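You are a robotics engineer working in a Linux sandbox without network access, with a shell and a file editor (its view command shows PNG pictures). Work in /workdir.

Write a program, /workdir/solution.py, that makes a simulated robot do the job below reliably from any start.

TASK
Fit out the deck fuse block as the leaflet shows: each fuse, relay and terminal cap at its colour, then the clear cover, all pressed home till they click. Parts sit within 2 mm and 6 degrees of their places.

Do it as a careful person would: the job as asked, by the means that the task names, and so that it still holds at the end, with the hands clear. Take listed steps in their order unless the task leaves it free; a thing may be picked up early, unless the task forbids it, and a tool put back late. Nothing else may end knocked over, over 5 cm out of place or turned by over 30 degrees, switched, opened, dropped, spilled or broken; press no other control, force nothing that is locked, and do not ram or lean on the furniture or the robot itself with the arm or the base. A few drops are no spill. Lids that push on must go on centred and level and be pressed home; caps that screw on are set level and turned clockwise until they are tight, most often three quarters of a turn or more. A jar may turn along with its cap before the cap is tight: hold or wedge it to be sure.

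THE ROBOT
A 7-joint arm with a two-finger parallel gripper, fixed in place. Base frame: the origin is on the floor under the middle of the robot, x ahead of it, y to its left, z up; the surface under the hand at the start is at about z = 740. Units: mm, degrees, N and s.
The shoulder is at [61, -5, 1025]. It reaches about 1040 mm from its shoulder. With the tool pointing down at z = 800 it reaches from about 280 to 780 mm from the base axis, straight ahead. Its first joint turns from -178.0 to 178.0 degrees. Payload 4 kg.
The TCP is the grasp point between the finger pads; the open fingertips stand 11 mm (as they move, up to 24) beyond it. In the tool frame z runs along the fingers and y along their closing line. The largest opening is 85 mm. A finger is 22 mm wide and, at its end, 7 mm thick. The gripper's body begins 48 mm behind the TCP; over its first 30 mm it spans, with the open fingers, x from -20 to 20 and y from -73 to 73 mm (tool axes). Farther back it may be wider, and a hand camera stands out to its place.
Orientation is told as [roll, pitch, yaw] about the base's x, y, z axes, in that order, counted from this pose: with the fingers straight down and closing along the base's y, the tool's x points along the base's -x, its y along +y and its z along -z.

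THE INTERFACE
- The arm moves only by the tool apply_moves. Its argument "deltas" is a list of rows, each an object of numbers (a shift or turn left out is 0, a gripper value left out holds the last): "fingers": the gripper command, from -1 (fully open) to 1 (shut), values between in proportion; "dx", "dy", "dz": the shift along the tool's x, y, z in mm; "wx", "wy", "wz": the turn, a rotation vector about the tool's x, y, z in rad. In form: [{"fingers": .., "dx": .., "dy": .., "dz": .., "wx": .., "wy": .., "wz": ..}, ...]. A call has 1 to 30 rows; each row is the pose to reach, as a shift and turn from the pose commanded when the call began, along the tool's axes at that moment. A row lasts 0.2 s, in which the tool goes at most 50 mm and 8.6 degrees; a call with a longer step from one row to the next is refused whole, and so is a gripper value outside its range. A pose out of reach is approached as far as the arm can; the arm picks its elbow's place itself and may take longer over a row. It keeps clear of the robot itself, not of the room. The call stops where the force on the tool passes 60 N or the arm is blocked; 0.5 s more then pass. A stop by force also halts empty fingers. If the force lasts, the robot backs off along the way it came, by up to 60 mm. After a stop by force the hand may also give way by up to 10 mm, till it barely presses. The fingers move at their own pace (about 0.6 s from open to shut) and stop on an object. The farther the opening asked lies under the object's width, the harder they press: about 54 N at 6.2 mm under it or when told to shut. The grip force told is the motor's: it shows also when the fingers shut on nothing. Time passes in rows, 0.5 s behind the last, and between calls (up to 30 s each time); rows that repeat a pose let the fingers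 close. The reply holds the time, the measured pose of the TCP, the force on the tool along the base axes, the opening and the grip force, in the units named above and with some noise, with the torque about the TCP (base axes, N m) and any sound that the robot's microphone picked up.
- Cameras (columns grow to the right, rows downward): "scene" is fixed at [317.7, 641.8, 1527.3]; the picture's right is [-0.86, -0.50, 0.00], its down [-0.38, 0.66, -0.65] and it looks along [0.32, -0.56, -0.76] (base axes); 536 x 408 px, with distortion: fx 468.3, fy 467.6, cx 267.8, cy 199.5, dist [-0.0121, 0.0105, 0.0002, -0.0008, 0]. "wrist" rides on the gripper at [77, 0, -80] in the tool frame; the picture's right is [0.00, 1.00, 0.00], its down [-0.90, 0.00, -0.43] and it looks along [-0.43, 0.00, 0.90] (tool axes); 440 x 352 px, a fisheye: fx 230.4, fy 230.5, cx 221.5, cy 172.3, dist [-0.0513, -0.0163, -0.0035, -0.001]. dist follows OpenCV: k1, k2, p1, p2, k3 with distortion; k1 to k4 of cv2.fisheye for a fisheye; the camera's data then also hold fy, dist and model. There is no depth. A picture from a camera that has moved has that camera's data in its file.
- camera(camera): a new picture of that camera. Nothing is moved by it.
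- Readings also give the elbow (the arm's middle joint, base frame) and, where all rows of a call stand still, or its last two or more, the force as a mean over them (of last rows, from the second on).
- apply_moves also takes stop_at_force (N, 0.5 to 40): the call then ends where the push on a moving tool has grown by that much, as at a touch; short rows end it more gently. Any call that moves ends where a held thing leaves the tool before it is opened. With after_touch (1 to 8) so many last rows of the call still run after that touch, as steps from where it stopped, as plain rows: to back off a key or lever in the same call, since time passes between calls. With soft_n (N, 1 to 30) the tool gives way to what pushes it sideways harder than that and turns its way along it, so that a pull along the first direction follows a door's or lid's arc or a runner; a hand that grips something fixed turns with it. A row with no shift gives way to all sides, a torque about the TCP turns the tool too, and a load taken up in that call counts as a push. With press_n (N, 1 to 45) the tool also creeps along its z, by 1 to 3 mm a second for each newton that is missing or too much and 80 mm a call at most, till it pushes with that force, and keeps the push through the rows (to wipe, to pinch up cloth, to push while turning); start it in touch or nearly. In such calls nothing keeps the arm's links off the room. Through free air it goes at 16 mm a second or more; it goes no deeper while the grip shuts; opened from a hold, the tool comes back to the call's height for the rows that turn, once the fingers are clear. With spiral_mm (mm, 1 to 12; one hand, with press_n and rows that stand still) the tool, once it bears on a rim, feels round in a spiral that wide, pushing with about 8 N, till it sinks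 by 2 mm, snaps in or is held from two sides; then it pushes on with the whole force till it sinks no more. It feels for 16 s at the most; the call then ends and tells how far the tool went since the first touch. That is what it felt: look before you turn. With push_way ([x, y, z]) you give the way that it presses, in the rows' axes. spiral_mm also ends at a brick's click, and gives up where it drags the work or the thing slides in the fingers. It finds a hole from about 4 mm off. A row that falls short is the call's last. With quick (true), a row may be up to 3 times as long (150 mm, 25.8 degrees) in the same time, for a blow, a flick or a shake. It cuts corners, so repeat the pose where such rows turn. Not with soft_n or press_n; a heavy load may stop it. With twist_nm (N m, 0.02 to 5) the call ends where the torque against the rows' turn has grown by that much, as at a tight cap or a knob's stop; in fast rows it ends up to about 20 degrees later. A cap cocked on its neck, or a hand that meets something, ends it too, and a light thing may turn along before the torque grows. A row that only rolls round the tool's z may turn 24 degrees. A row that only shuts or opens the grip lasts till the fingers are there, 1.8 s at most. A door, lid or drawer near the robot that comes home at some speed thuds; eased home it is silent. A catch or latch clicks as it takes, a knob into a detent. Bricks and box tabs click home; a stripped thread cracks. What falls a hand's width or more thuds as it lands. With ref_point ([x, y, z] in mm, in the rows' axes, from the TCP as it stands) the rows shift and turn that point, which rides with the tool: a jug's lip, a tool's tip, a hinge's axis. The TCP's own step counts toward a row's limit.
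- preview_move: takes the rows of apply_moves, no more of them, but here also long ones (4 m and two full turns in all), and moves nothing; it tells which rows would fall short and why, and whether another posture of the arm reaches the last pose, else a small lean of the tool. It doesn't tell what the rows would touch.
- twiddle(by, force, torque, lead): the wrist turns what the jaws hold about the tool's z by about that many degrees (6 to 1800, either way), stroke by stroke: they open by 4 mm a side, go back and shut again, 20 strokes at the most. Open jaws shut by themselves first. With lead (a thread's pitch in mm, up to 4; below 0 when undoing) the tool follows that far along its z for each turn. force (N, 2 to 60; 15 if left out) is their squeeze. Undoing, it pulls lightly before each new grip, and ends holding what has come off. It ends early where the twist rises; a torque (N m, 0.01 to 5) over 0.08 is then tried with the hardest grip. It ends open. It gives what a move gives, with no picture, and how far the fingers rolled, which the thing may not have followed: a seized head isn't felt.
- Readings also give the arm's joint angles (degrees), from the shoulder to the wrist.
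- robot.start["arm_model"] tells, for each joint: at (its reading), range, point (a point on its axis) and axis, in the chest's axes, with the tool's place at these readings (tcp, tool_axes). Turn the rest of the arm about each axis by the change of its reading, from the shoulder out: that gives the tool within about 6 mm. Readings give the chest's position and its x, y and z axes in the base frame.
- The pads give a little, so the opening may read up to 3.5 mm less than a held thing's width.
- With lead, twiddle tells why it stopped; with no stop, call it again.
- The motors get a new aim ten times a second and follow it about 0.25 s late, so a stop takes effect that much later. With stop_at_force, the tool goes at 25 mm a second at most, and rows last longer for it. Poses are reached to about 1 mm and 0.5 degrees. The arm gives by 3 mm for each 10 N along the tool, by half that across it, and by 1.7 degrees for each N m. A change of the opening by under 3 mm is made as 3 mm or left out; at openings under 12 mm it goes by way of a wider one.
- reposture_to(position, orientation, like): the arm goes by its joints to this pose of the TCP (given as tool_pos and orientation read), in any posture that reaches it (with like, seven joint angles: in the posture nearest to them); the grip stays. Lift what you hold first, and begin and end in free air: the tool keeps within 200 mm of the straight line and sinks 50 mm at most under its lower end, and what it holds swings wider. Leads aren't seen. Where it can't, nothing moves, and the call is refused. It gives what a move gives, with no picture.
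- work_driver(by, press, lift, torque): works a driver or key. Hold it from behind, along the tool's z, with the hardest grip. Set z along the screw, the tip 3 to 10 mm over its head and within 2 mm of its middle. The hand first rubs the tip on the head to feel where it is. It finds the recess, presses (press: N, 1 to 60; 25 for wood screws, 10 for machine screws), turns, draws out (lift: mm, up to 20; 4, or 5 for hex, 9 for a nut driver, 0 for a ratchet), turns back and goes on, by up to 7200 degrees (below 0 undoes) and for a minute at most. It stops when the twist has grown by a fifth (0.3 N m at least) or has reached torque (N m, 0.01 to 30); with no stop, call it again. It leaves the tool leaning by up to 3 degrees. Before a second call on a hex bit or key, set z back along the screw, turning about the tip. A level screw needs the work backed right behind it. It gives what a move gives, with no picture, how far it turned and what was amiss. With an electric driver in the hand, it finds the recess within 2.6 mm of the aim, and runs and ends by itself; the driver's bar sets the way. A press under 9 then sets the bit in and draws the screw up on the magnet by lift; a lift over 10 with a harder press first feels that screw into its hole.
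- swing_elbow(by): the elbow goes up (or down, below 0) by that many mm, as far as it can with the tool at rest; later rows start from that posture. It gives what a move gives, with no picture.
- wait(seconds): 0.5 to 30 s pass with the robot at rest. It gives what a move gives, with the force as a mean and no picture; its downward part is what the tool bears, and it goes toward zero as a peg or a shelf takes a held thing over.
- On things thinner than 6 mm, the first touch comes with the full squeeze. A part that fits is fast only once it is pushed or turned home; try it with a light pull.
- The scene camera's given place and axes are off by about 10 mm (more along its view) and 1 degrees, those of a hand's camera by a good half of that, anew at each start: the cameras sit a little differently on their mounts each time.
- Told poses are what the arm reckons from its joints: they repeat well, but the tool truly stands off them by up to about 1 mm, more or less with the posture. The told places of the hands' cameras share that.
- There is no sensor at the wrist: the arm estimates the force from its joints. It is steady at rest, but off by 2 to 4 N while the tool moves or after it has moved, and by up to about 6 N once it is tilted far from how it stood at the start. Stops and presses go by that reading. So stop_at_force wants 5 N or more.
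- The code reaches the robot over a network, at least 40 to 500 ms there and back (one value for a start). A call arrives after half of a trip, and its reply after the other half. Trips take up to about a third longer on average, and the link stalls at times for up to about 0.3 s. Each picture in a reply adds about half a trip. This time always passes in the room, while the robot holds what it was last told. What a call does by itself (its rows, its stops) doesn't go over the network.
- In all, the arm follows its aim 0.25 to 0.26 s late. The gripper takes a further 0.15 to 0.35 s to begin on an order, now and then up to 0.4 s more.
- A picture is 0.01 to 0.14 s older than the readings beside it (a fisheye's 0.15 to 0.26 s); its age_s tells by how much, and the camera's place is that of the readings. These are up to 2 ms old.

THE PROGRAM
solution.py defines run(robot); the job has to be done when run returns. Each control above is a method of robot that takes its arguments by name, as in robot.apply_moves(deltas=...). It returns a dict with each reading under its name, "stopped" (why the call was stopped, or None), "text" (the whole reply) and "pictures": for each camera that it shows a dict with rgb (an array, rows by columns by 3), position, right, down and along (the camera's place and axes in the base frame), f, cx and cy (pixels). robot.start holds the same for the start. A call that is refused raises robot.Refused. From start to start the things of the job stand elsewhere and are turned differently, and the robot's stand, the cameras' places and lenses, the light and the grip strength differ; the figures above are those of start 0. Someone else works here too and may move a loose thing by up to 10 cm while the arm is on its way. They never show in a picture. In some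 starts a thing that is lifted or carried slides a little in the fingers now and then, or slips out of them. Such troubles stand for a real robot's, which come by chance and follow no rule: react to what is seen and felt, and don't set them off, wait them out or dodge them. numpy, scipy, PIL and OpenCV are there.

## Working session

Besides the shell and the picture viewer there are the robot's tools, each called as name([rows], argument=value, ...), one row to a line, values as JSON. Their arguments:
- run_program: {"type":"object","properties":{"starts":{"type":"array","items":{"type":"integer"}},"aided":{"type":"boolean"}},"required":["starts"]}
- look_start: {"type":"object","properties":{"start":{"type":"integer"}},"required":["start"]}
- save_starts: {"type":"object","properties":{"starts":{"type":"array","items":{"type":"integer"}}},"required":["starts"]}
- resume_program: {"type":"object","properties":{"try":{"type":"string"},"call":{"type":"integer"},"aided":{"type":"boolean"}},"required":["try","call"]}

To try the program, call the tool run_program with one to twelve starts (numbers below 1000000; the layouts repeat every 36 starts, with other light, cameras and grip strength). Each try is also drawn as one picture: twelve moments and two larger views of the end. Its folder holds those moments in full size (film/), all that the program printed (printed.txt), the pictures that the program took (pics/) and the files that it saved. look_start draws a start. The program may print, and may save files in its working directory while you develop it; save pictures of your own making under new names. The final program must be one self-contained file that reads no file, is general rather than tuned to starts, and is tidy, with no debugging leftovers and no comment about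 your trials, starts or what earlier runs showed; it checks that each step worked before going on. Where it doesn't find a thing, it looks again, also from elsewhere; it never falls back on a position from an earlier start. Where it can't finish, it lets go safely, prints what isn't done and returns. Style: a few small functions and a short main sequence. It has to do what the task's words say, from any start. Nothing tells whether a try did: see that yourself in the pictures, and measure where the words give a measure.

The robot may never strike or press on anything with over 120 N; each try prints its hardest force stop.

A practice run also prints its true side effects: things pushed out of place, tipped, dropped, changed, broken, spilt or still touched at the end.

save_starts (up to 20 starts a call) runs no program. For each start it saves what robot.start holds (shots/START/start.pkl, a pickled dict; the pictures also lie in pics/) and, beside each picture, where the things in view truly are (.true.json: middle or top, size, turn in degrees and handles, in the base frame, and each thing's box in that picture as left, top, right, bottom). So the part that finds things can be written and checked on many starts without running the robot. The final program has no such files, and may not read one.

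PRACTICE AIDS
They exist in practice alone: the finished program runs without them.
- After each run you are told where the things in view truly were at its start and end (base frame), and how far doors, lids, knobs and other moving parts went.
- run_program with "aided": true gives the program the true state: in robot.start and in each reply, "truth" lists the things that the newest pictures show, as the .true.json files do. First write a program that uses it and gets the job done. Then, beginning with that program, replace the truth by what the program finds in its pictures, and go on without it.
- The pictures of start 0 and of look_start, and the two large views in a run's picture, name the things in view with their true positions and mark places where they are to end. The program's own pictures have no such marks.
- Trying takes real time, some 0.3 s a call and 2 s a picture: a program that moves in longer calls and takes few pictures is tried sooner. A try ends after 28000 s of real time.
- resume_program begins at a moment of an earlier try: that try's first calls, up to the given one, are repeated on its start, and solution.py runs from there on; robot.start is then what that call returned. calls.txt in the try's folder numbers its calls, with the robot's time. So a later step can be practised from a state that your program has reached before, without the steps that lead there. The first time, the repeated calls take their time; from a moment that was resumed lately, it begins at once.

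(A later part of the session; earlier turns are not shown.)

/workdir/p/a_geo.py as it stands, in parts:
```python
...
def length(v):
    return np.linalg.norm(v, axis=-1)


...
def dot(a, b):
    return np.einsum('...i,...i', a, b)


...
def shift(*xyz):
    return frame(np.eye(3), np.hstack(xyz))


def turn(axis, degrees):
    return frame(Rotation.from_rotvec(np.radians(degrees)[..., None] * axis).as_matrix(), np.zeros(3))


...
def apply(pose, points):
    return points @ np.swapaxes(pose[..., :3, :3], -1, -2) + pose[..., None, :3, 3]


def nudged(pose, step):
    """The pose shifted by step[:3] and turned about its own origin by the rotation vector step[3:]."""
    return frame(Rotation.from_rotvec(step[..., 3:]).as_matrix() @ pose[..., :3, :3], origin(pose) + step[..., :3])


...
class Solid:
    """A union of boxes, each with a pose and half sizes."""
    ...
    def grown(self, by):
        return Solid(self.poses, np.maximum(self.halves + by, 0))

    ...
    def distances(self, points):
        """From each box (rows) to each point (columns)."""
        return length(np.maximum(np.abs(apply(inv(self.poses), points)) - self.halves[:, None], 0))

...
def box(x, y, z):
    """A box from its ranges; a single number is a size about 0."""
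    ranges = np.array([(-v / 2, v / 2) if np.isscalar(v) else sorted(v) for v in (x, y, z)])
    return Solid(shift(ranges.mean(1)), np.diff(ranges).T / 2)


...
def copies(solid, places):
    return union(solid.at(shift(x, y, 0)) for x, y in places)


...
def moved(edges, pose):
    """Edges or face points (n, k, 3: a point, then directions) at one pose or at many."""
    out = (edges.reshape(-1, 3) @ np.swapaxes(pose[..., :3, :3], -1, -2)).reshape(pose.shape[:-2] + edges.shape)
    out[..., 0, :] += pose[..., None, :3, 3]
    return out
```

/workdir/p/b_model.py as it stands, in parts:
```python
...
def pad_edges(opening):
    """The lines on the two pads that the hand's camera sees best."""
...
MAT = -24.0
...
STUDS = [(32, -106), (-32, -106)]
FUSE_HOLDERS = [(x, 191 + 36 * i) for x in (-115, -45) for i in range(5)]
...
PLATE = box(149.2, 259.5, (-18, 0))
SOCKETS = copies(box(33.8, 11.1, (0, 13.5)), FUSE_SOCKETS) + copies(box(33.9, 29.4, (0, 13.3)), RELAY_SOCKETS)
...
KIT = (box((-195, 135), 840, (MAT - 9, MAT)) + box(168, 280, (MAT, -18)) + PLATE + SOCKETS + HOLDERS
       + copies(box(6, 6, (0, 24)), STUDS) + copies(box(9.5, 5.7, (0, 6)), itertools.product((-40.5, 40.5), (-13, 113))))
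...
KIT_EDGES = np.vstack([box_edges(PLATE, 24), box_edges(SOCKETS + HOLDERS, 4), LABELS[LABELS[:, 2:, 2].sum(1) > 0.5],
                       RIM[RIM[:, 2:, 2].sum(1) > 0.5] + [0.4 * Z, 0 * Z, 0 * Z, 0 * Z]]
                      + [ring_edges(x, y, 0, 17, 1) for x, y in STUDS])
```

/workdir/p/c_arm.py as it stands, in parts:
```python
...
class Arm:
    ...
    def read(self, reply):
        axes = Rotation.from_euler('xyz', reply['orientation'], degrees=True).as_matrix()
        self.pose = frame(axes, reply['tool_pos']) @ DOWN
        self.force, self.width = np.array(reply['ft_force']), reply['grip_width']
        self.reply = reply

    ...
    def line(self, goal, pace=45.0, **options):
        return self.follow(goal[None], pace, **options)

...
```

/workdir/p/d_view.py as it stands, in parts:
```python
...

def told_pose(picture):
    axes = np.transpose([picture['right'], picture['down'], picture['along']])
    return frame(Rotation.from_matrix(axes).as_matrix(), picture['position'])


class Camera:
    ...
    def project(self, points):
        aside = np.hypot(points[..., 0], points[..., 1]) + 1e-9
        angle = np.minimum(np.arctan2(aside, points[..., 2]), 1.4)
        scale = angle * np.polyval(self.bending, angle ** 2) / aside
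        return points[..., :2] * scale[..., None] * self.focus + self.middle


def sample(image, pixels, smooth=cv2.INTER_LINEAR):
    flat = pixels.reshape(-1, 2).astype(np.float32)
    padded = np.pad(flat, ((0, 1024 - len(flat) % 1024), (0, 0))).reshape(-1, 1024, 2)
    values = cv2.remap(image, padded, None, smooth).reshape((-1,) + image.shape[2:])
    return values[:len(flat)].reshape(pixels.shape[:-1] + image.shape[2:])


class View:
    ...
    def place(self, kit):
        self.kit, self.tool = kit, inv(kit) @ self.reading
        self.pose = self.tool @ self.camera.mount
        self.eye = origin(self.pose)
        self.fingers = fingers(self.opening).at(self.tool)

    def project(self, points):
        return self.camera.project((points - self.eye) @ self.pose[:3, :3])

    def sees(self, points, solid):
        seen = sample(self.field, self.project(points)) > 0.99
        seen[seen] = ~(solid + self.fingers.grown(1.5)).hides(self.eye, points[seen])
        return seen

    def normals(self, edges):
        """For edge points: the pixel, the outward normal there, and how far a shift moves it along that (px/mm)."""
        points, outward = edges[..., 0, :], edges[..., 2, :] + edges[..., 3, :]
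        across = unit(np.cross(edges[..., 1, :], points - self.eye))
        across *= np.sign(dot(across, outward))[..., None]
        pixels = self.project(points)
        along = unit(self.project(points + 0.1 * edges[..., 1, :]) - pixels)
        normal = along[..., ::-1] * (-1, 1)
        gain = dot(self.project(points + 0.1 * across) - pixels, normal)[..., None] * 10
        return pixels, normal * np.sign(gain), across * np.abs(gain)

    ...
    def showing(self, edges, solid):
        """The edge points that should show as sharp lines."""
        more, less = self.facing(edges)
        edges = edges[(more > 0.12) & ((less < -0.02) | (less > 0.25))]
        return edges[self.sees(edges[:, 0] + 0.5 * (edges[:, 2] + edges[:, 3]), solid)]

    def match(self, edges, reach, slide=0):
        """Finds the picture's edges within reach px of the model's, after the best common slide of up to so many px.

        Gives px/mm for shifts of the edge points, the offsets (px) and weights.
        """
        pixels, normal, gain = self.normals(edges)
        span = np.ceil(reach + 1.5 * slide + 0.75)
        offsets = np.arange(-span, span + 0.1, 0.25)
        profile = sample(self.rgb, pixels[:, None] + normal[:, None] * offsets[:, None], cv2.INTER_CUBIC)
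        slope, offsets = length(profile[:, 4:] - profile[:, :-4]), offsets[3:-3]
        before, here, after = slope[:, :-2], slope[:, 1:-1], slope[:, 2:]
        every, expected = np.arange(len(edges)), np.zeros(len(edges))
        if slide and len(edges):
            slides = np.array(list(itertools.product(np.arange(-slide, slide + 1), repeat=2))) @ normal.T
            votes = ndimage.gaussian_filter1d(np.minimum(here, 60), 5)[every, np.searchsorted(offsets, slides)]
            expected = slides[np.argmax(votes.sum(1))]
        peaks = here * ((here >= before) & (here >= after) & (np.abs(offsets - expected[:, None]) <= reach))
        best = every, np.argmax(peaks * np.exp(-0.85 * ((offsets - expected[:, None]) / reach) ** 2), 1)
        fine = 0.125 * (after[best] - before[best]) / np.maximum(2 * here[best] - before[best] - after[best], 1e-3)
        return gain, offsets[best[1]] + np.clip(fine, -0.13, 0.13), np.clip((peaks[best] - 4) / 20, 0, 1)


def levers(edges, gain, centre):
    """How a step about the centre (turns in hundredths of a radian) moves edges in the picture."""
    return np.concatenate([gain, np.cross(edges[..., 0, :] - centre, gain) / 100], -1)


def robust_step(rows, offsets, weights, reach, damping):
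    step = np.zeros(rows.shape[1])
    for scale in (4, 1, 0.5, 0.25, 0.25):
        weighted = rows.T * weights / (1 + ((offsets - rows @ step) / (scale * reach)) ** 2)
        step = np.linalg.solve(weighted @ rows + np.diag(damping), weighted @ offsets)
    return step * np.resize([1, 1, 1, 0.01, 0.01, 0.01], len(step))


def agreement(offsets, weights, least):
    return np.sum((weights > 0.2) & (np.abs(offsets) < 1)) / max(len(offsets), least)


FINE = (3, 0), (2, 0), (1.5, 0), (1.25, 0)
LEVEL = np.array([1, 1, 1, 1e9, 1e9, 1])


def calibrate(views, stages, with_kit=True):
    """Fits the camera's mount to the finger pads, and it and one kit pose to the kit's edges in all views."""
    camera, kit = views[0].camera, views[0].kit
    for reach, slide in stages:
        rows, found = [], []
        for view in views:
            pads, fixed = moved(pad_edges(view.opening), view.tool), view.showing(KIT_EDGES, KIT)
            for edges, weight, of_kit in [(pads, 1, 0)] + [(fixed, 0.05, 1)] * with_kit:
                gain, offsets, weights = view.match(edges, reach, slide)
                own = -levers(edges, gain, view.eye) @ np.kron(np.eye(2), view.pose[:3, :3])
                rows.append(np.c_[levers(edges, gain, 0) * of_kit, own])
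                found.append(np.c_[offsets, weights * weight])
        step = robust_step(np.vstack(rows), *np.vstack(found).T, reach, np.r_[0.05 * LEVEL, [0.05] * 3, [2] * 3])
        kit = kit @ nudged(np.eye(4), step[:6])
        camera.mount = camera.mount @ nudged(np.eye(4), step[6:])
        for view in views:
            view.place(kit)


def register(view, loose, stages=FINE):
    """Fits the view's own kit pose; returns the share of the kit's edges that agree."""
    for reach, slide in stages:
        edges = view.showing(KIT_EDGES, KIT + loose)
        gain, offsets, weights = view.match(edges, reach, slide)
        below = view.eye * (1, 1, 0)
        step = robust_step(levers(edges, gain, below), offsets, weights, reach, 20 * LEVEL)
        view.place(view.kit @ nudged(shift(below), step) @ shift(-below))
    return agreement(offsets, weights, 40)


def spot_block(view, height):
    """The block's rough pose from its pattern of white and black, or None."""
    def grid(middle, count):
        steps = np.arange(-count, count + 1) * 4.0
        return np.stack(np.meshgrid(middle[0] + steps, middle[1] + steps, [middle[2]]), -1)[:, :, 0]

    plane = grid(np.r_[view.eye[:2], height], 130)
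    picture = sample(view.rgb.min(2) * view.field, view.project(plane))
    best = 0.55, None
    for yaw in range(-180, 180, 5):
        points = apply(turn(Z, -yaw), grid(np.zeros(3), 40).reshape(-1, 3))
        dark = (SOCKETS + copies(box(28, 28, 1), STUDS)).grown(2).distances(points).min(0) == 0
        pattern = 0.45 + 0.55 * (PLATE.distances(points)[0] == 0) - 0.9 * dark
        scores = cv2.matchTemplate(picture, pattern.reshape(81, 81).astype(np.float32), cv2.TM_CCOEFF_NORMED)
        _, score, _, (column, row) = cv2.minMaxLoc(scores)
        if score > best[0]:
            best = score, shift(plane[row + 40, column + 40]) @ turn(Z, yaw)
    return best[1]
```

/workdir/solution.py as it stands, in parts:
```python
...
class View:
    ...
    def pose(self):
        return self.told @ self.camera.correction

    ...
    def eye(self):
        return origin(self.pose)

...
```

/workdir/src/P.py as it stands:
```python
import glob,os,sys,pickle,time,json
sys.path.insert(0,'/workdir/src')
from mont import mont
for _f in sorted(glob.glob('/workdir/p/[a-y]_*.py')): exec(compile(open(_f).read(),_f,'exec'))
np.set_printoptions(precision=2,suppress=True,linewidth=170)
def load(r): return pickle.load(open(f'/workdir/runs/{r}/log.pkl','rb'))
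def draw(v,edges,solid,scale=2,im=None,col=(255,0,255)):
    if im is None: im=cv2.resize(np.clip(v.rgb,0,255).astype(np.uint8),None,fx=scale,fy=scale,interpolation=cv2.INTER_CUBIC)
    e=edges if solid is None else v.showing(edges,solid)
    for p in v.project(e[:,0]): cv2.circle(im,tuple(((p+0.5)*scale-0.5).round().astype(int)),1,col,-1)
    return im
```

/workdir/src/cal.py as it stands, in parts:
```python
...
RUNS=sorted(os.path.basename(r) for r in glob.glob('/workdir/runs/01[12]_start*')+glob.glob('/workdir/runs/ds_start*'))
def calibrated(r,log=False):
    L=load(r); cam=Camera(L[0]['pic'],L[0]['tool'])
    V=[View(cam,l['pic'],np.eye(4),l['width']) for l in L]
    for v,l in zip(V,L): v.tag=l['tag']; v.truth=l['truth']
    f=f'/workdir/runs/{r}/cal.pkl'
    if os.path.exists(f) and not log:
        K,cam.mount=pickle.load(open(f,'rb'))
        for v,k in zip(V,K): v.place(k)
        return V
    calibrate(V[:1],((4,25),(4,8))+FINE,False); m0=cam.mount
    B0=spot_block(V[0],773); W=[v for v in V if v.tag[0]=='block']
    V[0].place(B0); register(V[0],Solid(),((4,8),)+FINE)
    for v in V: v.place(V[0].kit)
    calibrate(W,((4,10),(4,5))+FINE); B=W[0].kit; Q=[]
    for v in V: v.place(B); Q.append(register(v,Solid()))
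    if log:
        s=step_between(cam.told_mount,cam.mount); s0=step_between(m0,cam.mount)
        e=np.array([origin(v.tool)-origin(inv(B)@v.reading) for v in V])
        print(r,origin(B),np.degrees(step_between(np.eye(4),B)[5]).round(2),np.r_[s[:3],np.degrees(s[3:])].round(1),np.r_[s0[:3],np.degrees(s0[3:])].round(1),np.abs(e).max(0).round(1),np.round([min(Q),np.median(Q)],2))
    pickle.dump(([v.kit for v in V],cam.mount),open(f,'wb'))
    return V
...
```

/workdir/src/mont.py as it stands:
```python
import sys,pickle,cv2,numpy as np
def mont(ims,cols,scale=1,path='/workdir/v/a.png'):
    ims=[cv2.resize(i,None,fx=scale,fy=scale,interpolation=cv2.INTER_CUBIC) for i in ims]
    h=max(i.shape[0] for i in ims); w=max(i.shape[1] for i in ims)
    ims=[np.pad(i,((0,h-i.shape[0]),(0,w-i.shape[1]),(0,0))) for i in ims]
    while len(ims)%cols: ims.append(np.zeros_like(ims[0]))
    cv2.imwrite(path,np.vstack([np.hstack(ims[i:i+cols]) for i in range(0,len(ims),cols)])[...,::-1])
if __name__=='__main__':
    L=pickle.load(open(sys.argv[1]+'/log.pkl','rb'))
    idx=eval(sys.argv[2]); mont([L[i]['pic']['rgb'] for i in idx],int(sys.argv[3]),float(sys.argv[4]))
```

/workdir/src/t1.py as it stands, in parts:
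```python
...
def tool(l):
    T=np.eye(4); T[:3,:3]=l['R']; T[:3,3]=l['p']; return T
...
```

View /workdir/v/a.png

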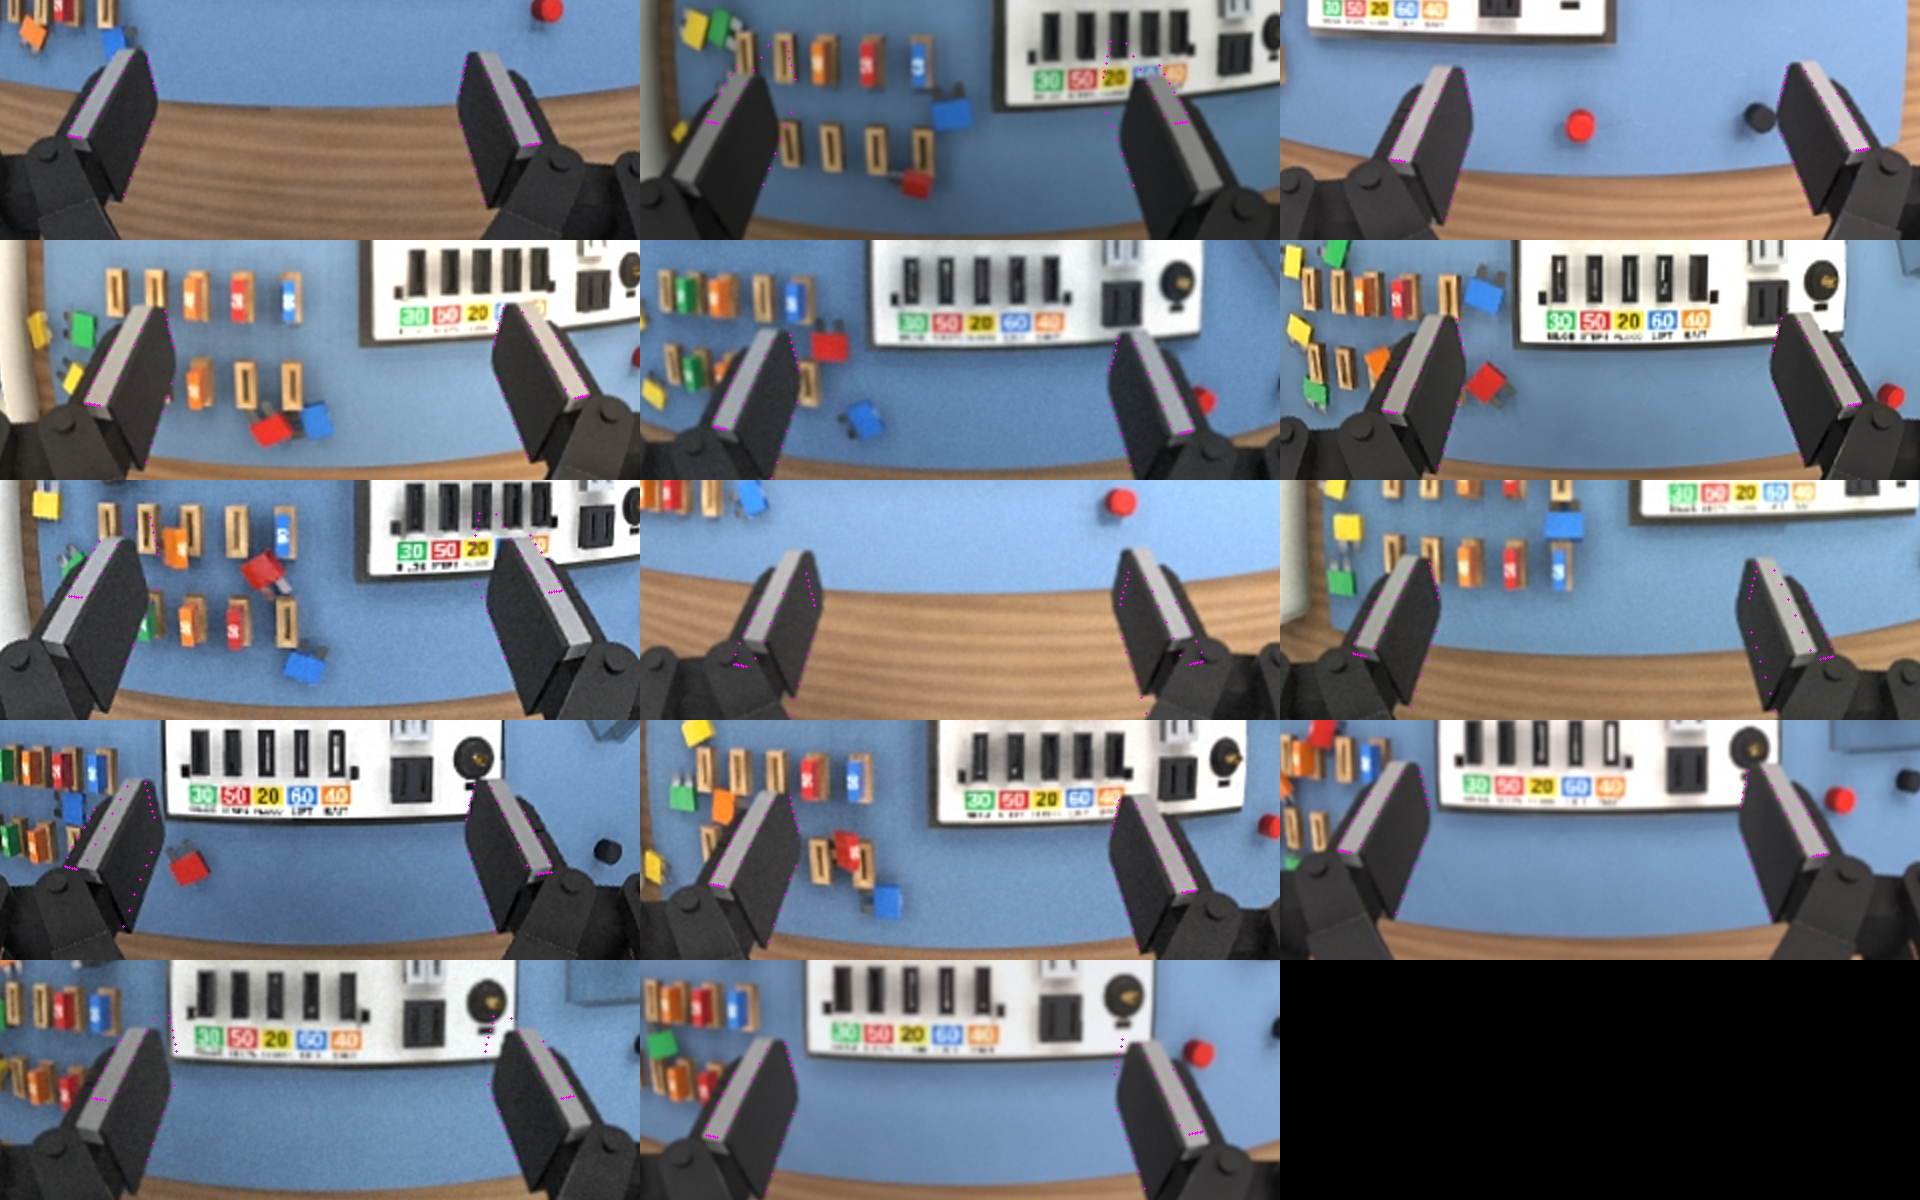

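```bash
cd /workdir; python - <<'E'
s=open('p/d_view.py').read()
old=s[s.index('    def match('):s.index('def levers')]
new='''    def contrast(self, edges, shifts):
        """How much the picture changes across the edges, at each shift of them."""
        across = 1.5 * self.normals(edges)[1]
        pixels = self.project(edges[:, 0] + shifts[:, None])
        return np.minimum(length(sample(self.rgb, pixels + across) - sample(self.rgb, pixels - across)), 70).sum(1)

    def match(self, edges, reach):
        """The picture's edges within reach px of the model's: px/mm for shifts, offsets (px) and weights."""
        pixels, normal, gain = self.normals(edges)
        offsets = np.arange(-reach - 0.75, reach + 0.8, 0.25)
        profile = sample(self.rgb, pixels[:, None] + normal[:, None] * offsets[:, None], cv2.INTER_CUBIC)
        slope, offsets = length(profile[:, 4:] - profile[:, :-4]), offsets[3:-3]
        before, here, after = slope[:, :-2], slope[:, 1:-1], slope[:, 2:]
        peaks = here * ((here >= before) & (here >= after))
        best = np.arange(len(edges)), np.argmax(peaks * np.exp(-0.85 * (offsets / reach) ** 2), 1)
        fine = 0.125 * (after[best] - before[best]) / np.maximum(2 * here[best] - before[best] - after[best], 1e-3)
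        return gain, offsets[best[1]] + np.clip(fine, -0.13, 0.13), np.clip((peaks[best] - 4) / 20, 0, 1)


def lattice(spacing, *counts):
    return spacing * np.array(list(itertools.product(*(range(-count, count + 1) for count in counts))), float)


'''
s=s.replace(old,new)
old=s[s.index('FINE = '):s.index('def spot_block')]
new='''LEVEL = np.array([1, 1, 1, 1e9, 1e9, 1])


def calibrate(views):
    """Fits the camera's mount to the finger pads, and it and one pose of the kit to the kit's edges."""
    camera, shifts = views[0].camera, lattice(1.5, 10, 10, 10)
    votes = sum(view.contrast(moved(pad_edges(view.opening), view.tool), shifts @ view.tool[:3, :3].T) for view in views)
    camera.mount = shift(-shifts[np.argmax(votes)]) @ camera.mount
    register(views[0], Solid(), rough=True)
    kit = views[0].kit
    for reach in (6, 5, 4, 3, 2, 1.5, 1.25):
        rows, found = [], []
        for view in views:
            view.place(kit)
            pads = moved(pad_edges(view.opening), view.tool)
            for edges, weight, of_kit in ((pads, 1, 0), (view.showing(KIT_EDGES, KIT), 0.05, 1)):
                gain, offsets, weights = view.match(edges, reach if of_kit else min(reach, 3))
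                own = -levers(edges, gain, view.eye) @ np.kron(np.eye(2), view.pose[:3, :3])
                rows.append(np.c_[levers(edges, gain, 0) * of_kit, own])
                found.append(np.c_[offsets, weights * weight])
        step = robust_step(np.vstack(rows), *np.vstack(found).T, reach, np.r_[0.05 * LEVEL, [0.05] * 3, [2] * 3])
        kit = kit @ nudged(np.eye(4), step[:6])
        camera.mount = camera.mount @ nudged(np.eye(4), step[6:])
    return kit


def register(view, loose, rough=False):
    """Fits the view's own pose of the kit; returns the share of the kit's edges that agree."""
    view.place(view.kit)
    if rough:
        shifts = lattice(1.5, 10, 10, 0)
        view.place(view.kit @ shift(shifts[np.argmax(view.contrast(view.showing(KIT_EDGES, KIT + loose), shifts))]))
    for reach in (5, 4, 3) * rough + (3, 2, 1.5, 1.25):
        edges = view.showing(KIT_EDGES, KIT + loose)
        gain, offsets, weights = view.match(edges, reach)
        below = view.eye * (1, 1, 0)
        step = robust_step(levers(edges, gain, below), offsets, weights, reach, 20 * LEVEL)
        view.place(view.kit @ nudged(shift(below), step) @ shift(-below))
    return agreement(offsets, weights, 40)


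'''
s=s.replace(old,new)
old=s[s.index('def spot_block'):]
new='''def spot_block(view, height):
    """The block's rough pose from its pattern of white and black, or None."""
    plane = np.r_[view.eye[:2], height] + lattice(4, 130, 130, 0).reshape(261, 261, 3)
    picture = np.where(view.sees(plane, Solid()), sample(view.rgb.min(2), view.project(plane)), view.rgb.mean())
    best = 0.45, None
    for yaw in range(-180, 180, 4):
        points = apply(turn(Z, -yaw), lattice(4, 40, 40, 0))
        dark = (SOCKETS + copies(box(28, 28, 1), STUDS)).grown(2).distances(points).min(0) == 0
        pattern = 0.45 + 0.55 * (PLATE.distances(points)[0] == 0) - 0.9 * dark
        scores = cv2.matchTemplate(picture, pattern.reshape(81, 81).astype(np.float32), cv2.TM_CCOEFF_NORMED)
        _, score, _, (column, row) = cv2.minMaxLoc(scores)
        if score > best[0]:
            best = score, shift(plane[row + 40, column + 40]) @ turn(Z, yaw)
    return best[1]
'''
s=s.replace(old,new)
open('p/d_view.py','w').write(s)
s=open('src/cal.py').read()
old=s[s.index("    calibrate(V[:1]"):s.index("    for v in V: v.place(B);")]
s=s.replace(old,'''    B0=spot_block(V[0],773); W=[v for v in V if v.tag[0]=='block']
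    for v in V: v.place(B0)
    B=calibrate(W); Q=[]; m0=cam.mount
''').replace("np.r_[s0[:3],np.degrees(s0[3:])].round(1)","np.mean([agreement(*v.match(moved(pad_edges(v.opening),v.tool),1.5)[1:],1) for v in V]).round(2)")
open('src/cal.py','w').write(s)
E
cd src; time python cal.py
```

```text
011_start14 [ 724.88 -105.58  772.56] 0.04 [-1.3  5.3 -4.8  0.1 -0.8 -0.1] 0.99 [0.8 0.5 0.7] [0.8  0.91]
011_start6 [ 625.35 -254.    772.77] 0.06 [-6.9  4.4 11.3  0.1 -0.1  0.3] 0.98 [0.5 0.7 1.1] [0.79 0.9 ]
012_start0 [675.28  45.23 772.54] -0.02 [-2.  -5.5 -3.2  0.   0.7  0.4] 0.99 [0.5 0.5 0.4] [0.81 0.89]
012_start11 [ 624.84 -255.06  772.96] 0.05 [-3.8 -4.1  1.5 -0.6  0.1  0. ] 0.99 [0.8 0.6 0.7] [0.82 0.9 ]
012_start12 [ 624.85 -154.92  772.59] 0.01 [ 4.7  3.   3.2 -0.1 -0.5  0.1] 0.99 [0.6 0.7 0.7] [0.81 0.89]
012_start16 [ 624.74 -155.44  772.7 ] 0.0 [ 0.5 -5.  -0.8 -0.3  0.2 -0.1] 0.99 [0.4 0.5 0.7] [0.87 0.93]
012_start20 [ 625.21 -255.27  773.44] 0.11 [-9.5  1.6  7.8 -0.1 -0.1 -0.1] 0.99 [1.2 0.9 0.8] [0.83 0.93]
012_start23 [724.85 -55.63 773.19] 0.22 [ 5.5 -0.9 -7.1  0.  -0.7  0.2] 0.99 [1.9 1.5 1.2] [0.82 0.89]
012_start29 [ 675.05 -254.87  772.54] -0.02 [ 4.9  4.9 -2.8 -0.1 -0.3  0. ] 0.99 [1.  0.8 1. ] [0.86 0.92]
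012_start31 [ 625.61 -104.89  773.35] -0.05 [-1.5  1.5 -5.7 -0.8  0.4 -0.1] 1.0 [0.8 1.1 0.7] [0.8  0.94]
012_start33 [ 624.95 -204.97  772.72] 0.13 [-0.2  2.3  0.3  0.   0.1 -0.3] 0.99 [0.9 0.4 0.8] [0.87 0.94]
012_start34 [ 624.63 -105.    772.65] 0.02 [-5.5  3.2 -3.6 -1.1 -0.6 -0.5] 0.99 [0.3 0.5 0.4] [0.84 0.91]
012_start35 [ 625.6  -105.85  773.19] 0.0 [-4.8 -2.9  3.5 -0.2  0.6 -0.4] 0.99 [0.8 1.2 0.6] [0.82 0.91]
012_start9 [ 626.93 -104.46  774.75] -0.18 [ 0.   3.1  5.8  0.3 -0.7  0. ] 0.98 [1.8 1.6 0.9] [0.75 0.86]
real	0m27.808s
user	0m27.312s
sys	0m1.053s
```

```bash
cd /workdir/src; cat >> cal.py <<'E'
ORG=np.load('/workdir/src/origins.npy')
def truths(r,V,i=-1):
    o=np.r_[ORG[int(r.split('start')[1])%36],773]; T=json.load(open(f"/workdir/shots/{int(r.split('start')[1])%36}/pics/000_scene.true.json"))['things']
    return [dict(name=t['name'],c=np.array(t['centre'])-o,tilt=t.get('tilt',0)) for t in T]
E
cat > t12.py <<'E'
from cal import *
import matplotlib
E
python t12.py 2>&1 | tail -1; cat > t12.py <<'E'
from cal import *
S={}
for ri,r in enumerate(RUNS):
    V=calibrated(r); T=truths(r,V)
    for v in V:
        if v.tag[0]!='parts': continue
        g=lattice(8,19,50,0)+(-30,0,MAT+0.5); g=g[v.sees(g,KIT)]; c=sample(v.rgb,v.project(g)); lc=np.log(c+8); ch=lc-lc[:,1:2]; mat=np.median(ch,0); ok=length(ch-mat)<0.1; mb=np.median(lc[ok,1])
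        def add(n,p):
            p=p[v.sees(p,KIT.grown(-1))]
            if len(p):
                lc=np.log(sample(v.rgb,v.project(p))+8); S.setdefault(n,[]).append(np.c_[(lc-lc[:,1:2]-mat)[:,[0,2]],lc[:,1]-mb,np.full(len(p),ri),np.tile(np.r_[mat[[0,2]],mb],(len(p),1))])
        add('mat',g[::20]); add('wood',np.array([[x+dx,y+dy,-10] for x,y in FUSE_HOLDERS for dx,dy in((17,0),(0,6.5))]))
        add('table',lattice(20,1,5,0)+(-230,290,MAT-8))
        for t in T:
            if t['c'][1]<50: continue
            up=t['tilt']<3
            add(' '.join(t['name'].split()[::2]),t['c']+lattice(2.5,1,1,1)+(0,0,6 if up else 1))
im=np.full((900,1500,3),255,np.uint8)
C={'mat':(120,160,220),'wood':(160,110,60),'table':(220,190,150),'blue fuse':(0,0,255),'yellow fuse':(220,200,0),'orange fuse':(255,120,0),'green fuse':(0,180,0),'red fuse':(255,0,0),'black relay':(0,0,0),'grey relay':(200,0,200)}
for n,a in S.items():
    a=np.vstack(a); print(n,len(a),np.percentile(a[:,:3],(10,50,90),axis=0).T.round(2).tolist())
    for p in a[np.random.permutation(len(a))[:2500]]:
        cv2.circle(im,(int(300+p[0]*250),int(220-p[1]*250)),1,C[n],-1)
        if n in('mat','black relay','grey relay','blue fuse'): cv2.circle(im,(int(1250+(p[0]-p[1])*180),int(300-p[2]*250)),1,C[n],-1)
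for k in range(-2,7): cv2.line(im,(300+k*125,0),(300+k*125,900),(200,200,200),1); cv2.line(im,(0,220+k*125),(1000,220+k*125),(200,200,200),1)
a=np.vstack(S['mat']); print([np.median(a[a[:,3]==i,4:],0).round(2).tolist() for i in range(len(RUNS))])
mont([im],1)
E
python t12.py
```

```text
ModuleNotFoundError: No module named 'matplotlib'
mat 9418 [[-0.02, 0.0, 0.17], [-0.13, -0.0, 0.02], [-0.48, -0.01, 0.16]]
wood 2634 [[0.35, 0.45, 0.68], [-0.63, -0.51, -0.33], [-0.92, 0.07, 0.3]]
table 2830 [[0.46, 0.49, 0.51], [-0.49, -0.47, -0.43], [-0.4, -0.22, -0.08]]
blue fuse 6502 [[-0.5, -0.26, 0.11], [0.02, 0.28, 0.33], [-0.88, -0.21, 0.1]]
orange fuse 7057 [[0.44, 0.84, 0.96], [-1.49, -0.9, -0.43], [-0.75, -0.19, 0.31]]
green fuse 7030 [[-0.87, -0.69, -0.17], [-0.86, -0.79, -0.53], [-0.33, 0.23, 0.41]]
red fuse 6498 [[0.64, 1.28, 1.6], [-0.48, -0.24, -0.05], [-1.31, -0.94, -0.05]]
grey relay 3734 [[0.21, 0.23, 0.25], [-0.2, -0.19, -0.15], [-0.44, 0.2, 0.44]]
black relay 6904 [[0.17, 0.23, 0.26], [-0.2, -0.16, -0.09], [-1.26, -0.8, -0.21]]
yellow fuse 6697 [[0.29, 0.39, 0.43], [-2.07, -1.41, -1.0], [-0.09, 0.37, 0.5]]
[[-0.28, 0.25, 4.95], [-0.27, 0.2, 5.0], [-0.21, 0.22, 5.06], [-0.2, 0.15, 5.17], [-0.3, 0.25, 4.96], [-0.23, 0.17, 5.13], [-0.27, 0.24, 4.96], [-0.24, 0.21, 5.13], [-0.26, 0.18, 5.12], [-0.26, 0.24, 5.11], [-0.23, 0.21, 4.97], [-0.23, 0.22, 4.91], [-0.26, 0.22, 4.81], [-0.22, 0.22, 5.0]]
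```

View /workdir/v/a.png

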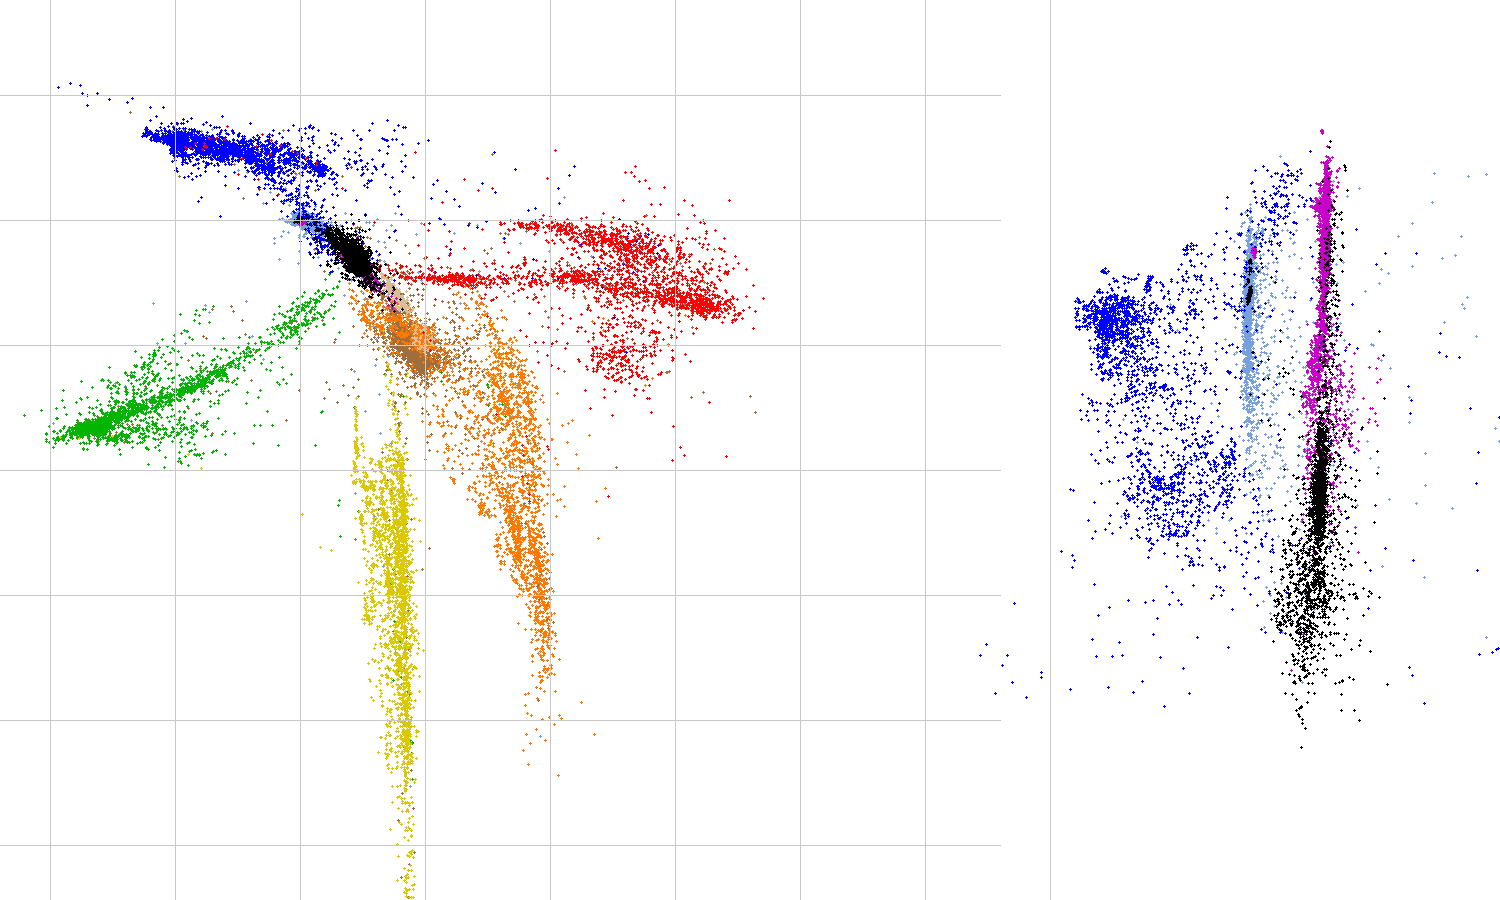

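```bash
cd /workdir; python - <<'E'
s=open('p/d_view.py').read()
s=s.replace('''def told_pose(picture):''','''# Colours as logs of red and of blue over green, less the mat's.
HUES = {'mat': [(0, 0), (0.06, -0.04)], 'plain': [(0.21, -0.17), (0.27, -0.25)], 'wood': [(0.44, -0.46), (0.53, -0.62)],
        'blue': [(-0.35, 0.3), (0, 0.26)], 'green': [(-0.7, -0.75), (-0.25, -0.55)],
        'yellow': [(0.35, -1), (0.4, -1.6)], 'orange': [(0.8, -0.7), (0.82, -1), (0.95, -1.5)],
        'red': [(0.85, -0.15), (1.2, -0.4), (1.5, -0.3)]}


def told_pose(picture):''')
s=s.replace('''    def normals(self, edges):''','''    def paint(self):
        """Gives each pixel its hue's name, and its lightness against the mat's."""
        logs = np.log(cv2.GaussianBlur(self.rgb, None, 0.6) + 8)
        tint = (logs - logs[..., 1:2])[..., ::2]
        spots = lattice(8, 19, 50, 0) + (-30, 0, MAT + 0.5)
        pixels = self.project(spots[self.sees(spots, KIT)])
        bluish = dot(sample(tint, pixels), np.array([-1, 1])) > 0.2
        if bluish.sum() > 30:
            self.camera.mat = np.median(sample(np.dstack([tint, logs[..., 1]]), pixels[bluish]), 0)
        misses = [np.min([length(tint - self.camera.mat[:2] - hue) for hue in hues], 0) for hues in HUES.values()]
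        self.hues = np.argmin(misses, 0).astype(np.uint8)
        self.lightness = (logs[..., 1] - self.camera.mat[2]).astype(np.float32)

    def normals(self, edges):''')
open('p/d_view.py','w').write(s)
E
cd src; cat >> P.py <<'E'
PAL=np.array([(150,180,220),(60,60,60),(170,130,90),(0,0,255),(0,190,0),(255,255,0),(255,120,0),(255,0,0)],np.uint8)
E
python -c "
from cal import *
ims=[]
for r,i in (('011_start6',12),('012_start34',13),('012_start9',21),('012_start16',18),('012_start12',14),('012_start31',19)):
    V=calibrated(r); v=V[min(i,len(V)-1)]; v.paint(); ims+=[v.rgb.astype(np.uint8)[:260,50:390],PAL[v.hues][:260,50:390]]
mont(ims,4,1.4)
"
```

```text
(no output)
```

View /workdir/v/a.png

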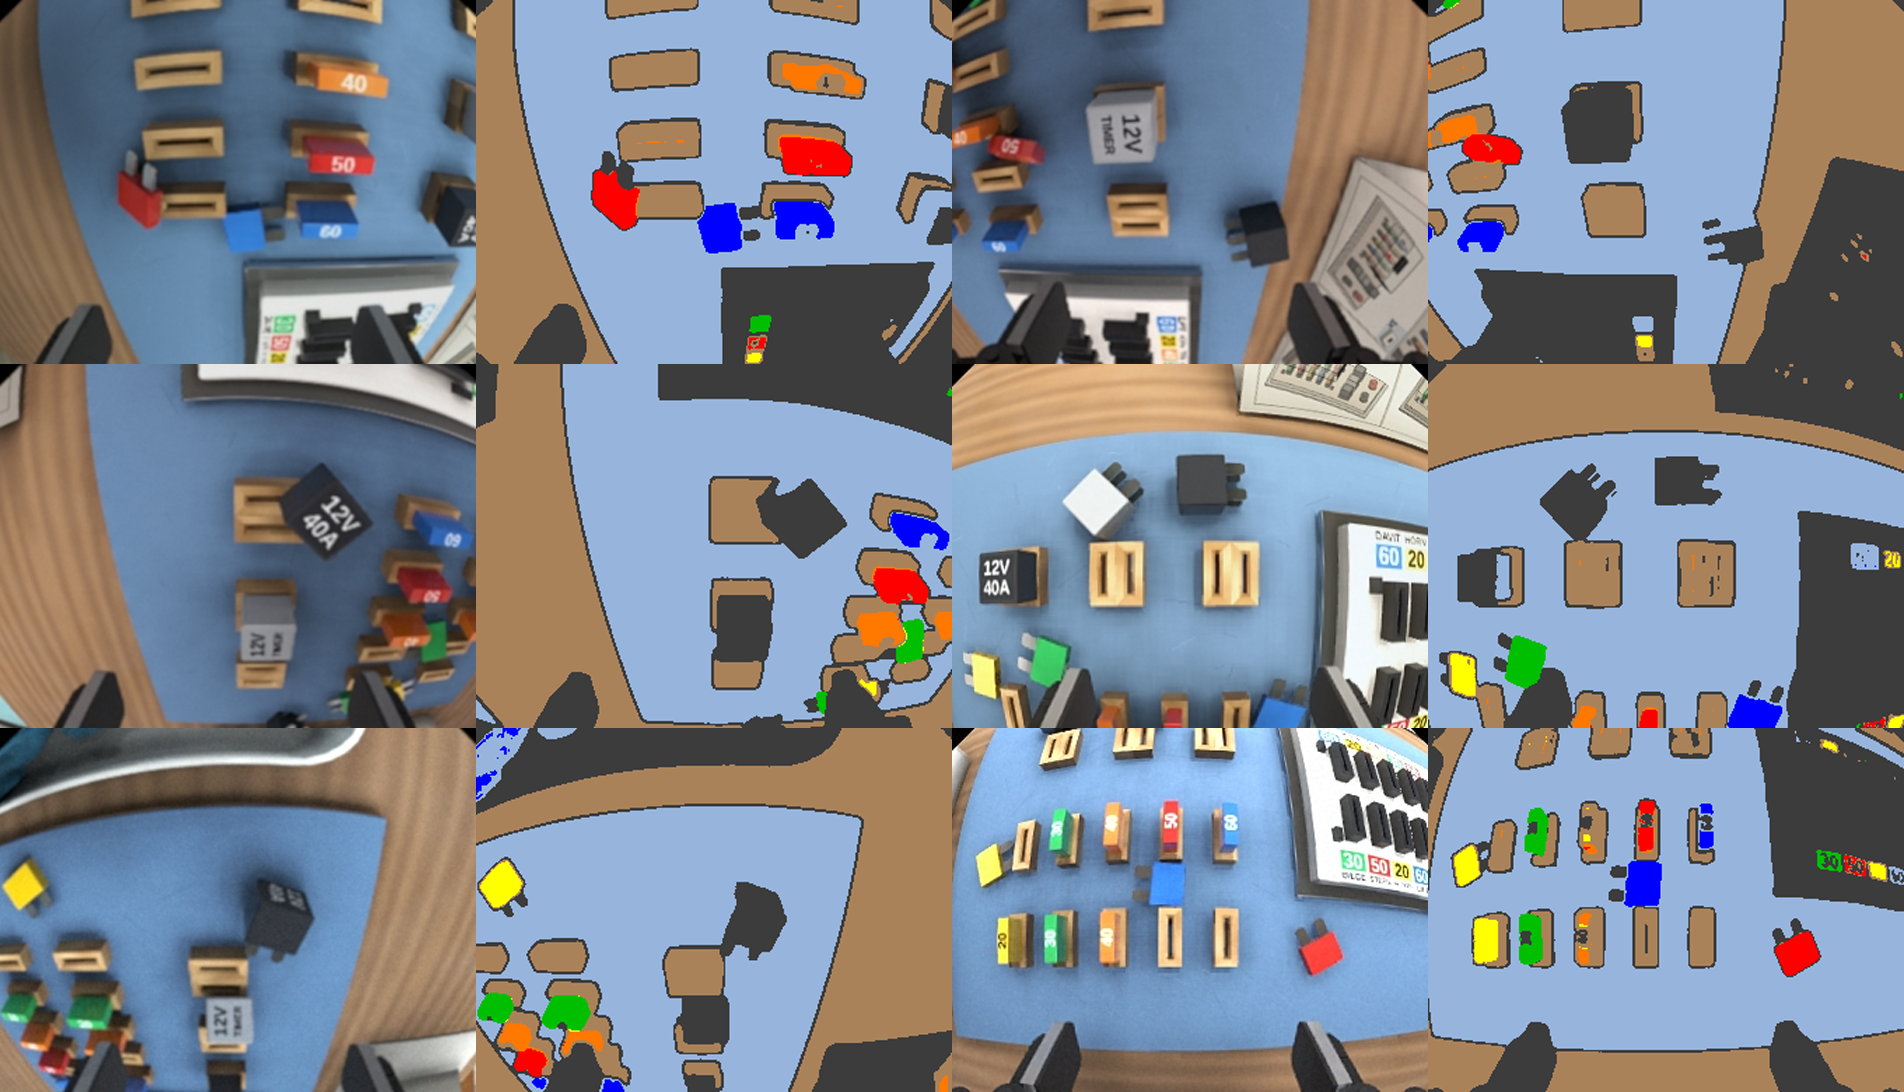

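```bash
cd /workdir/src; python -c "
from cal import *
ims=[]
for r in RUNS:
    V=calibrated(r); v=V[-1]
    g=np.array([-45,450,27])+lattice(1,170,45,0).reshape(341,91,3)[::-1,::-1]; a=sample(v.rgb,v.project(g)).astype(np.uint8).copy(); a[:,50]=(255,0,255); a[25]=a[315]=(255,0,255)
    v=V[0]; g=np.array([200,0,-33])+lattice(1.5,50,170,0).reshape(101,341,3)[::-1,::-1]; b=sample(v.rgb,v.project(g)).astype(np.uint8).copy(); b[50+20]=(255,0,255); b[:,30]=b[:,310]=(255,0,255)
    ims.append(np.hstack([a,b.transpose(1,0,2)]))
mont(ims,7,1.3)
"
```

```text
(no output)
```

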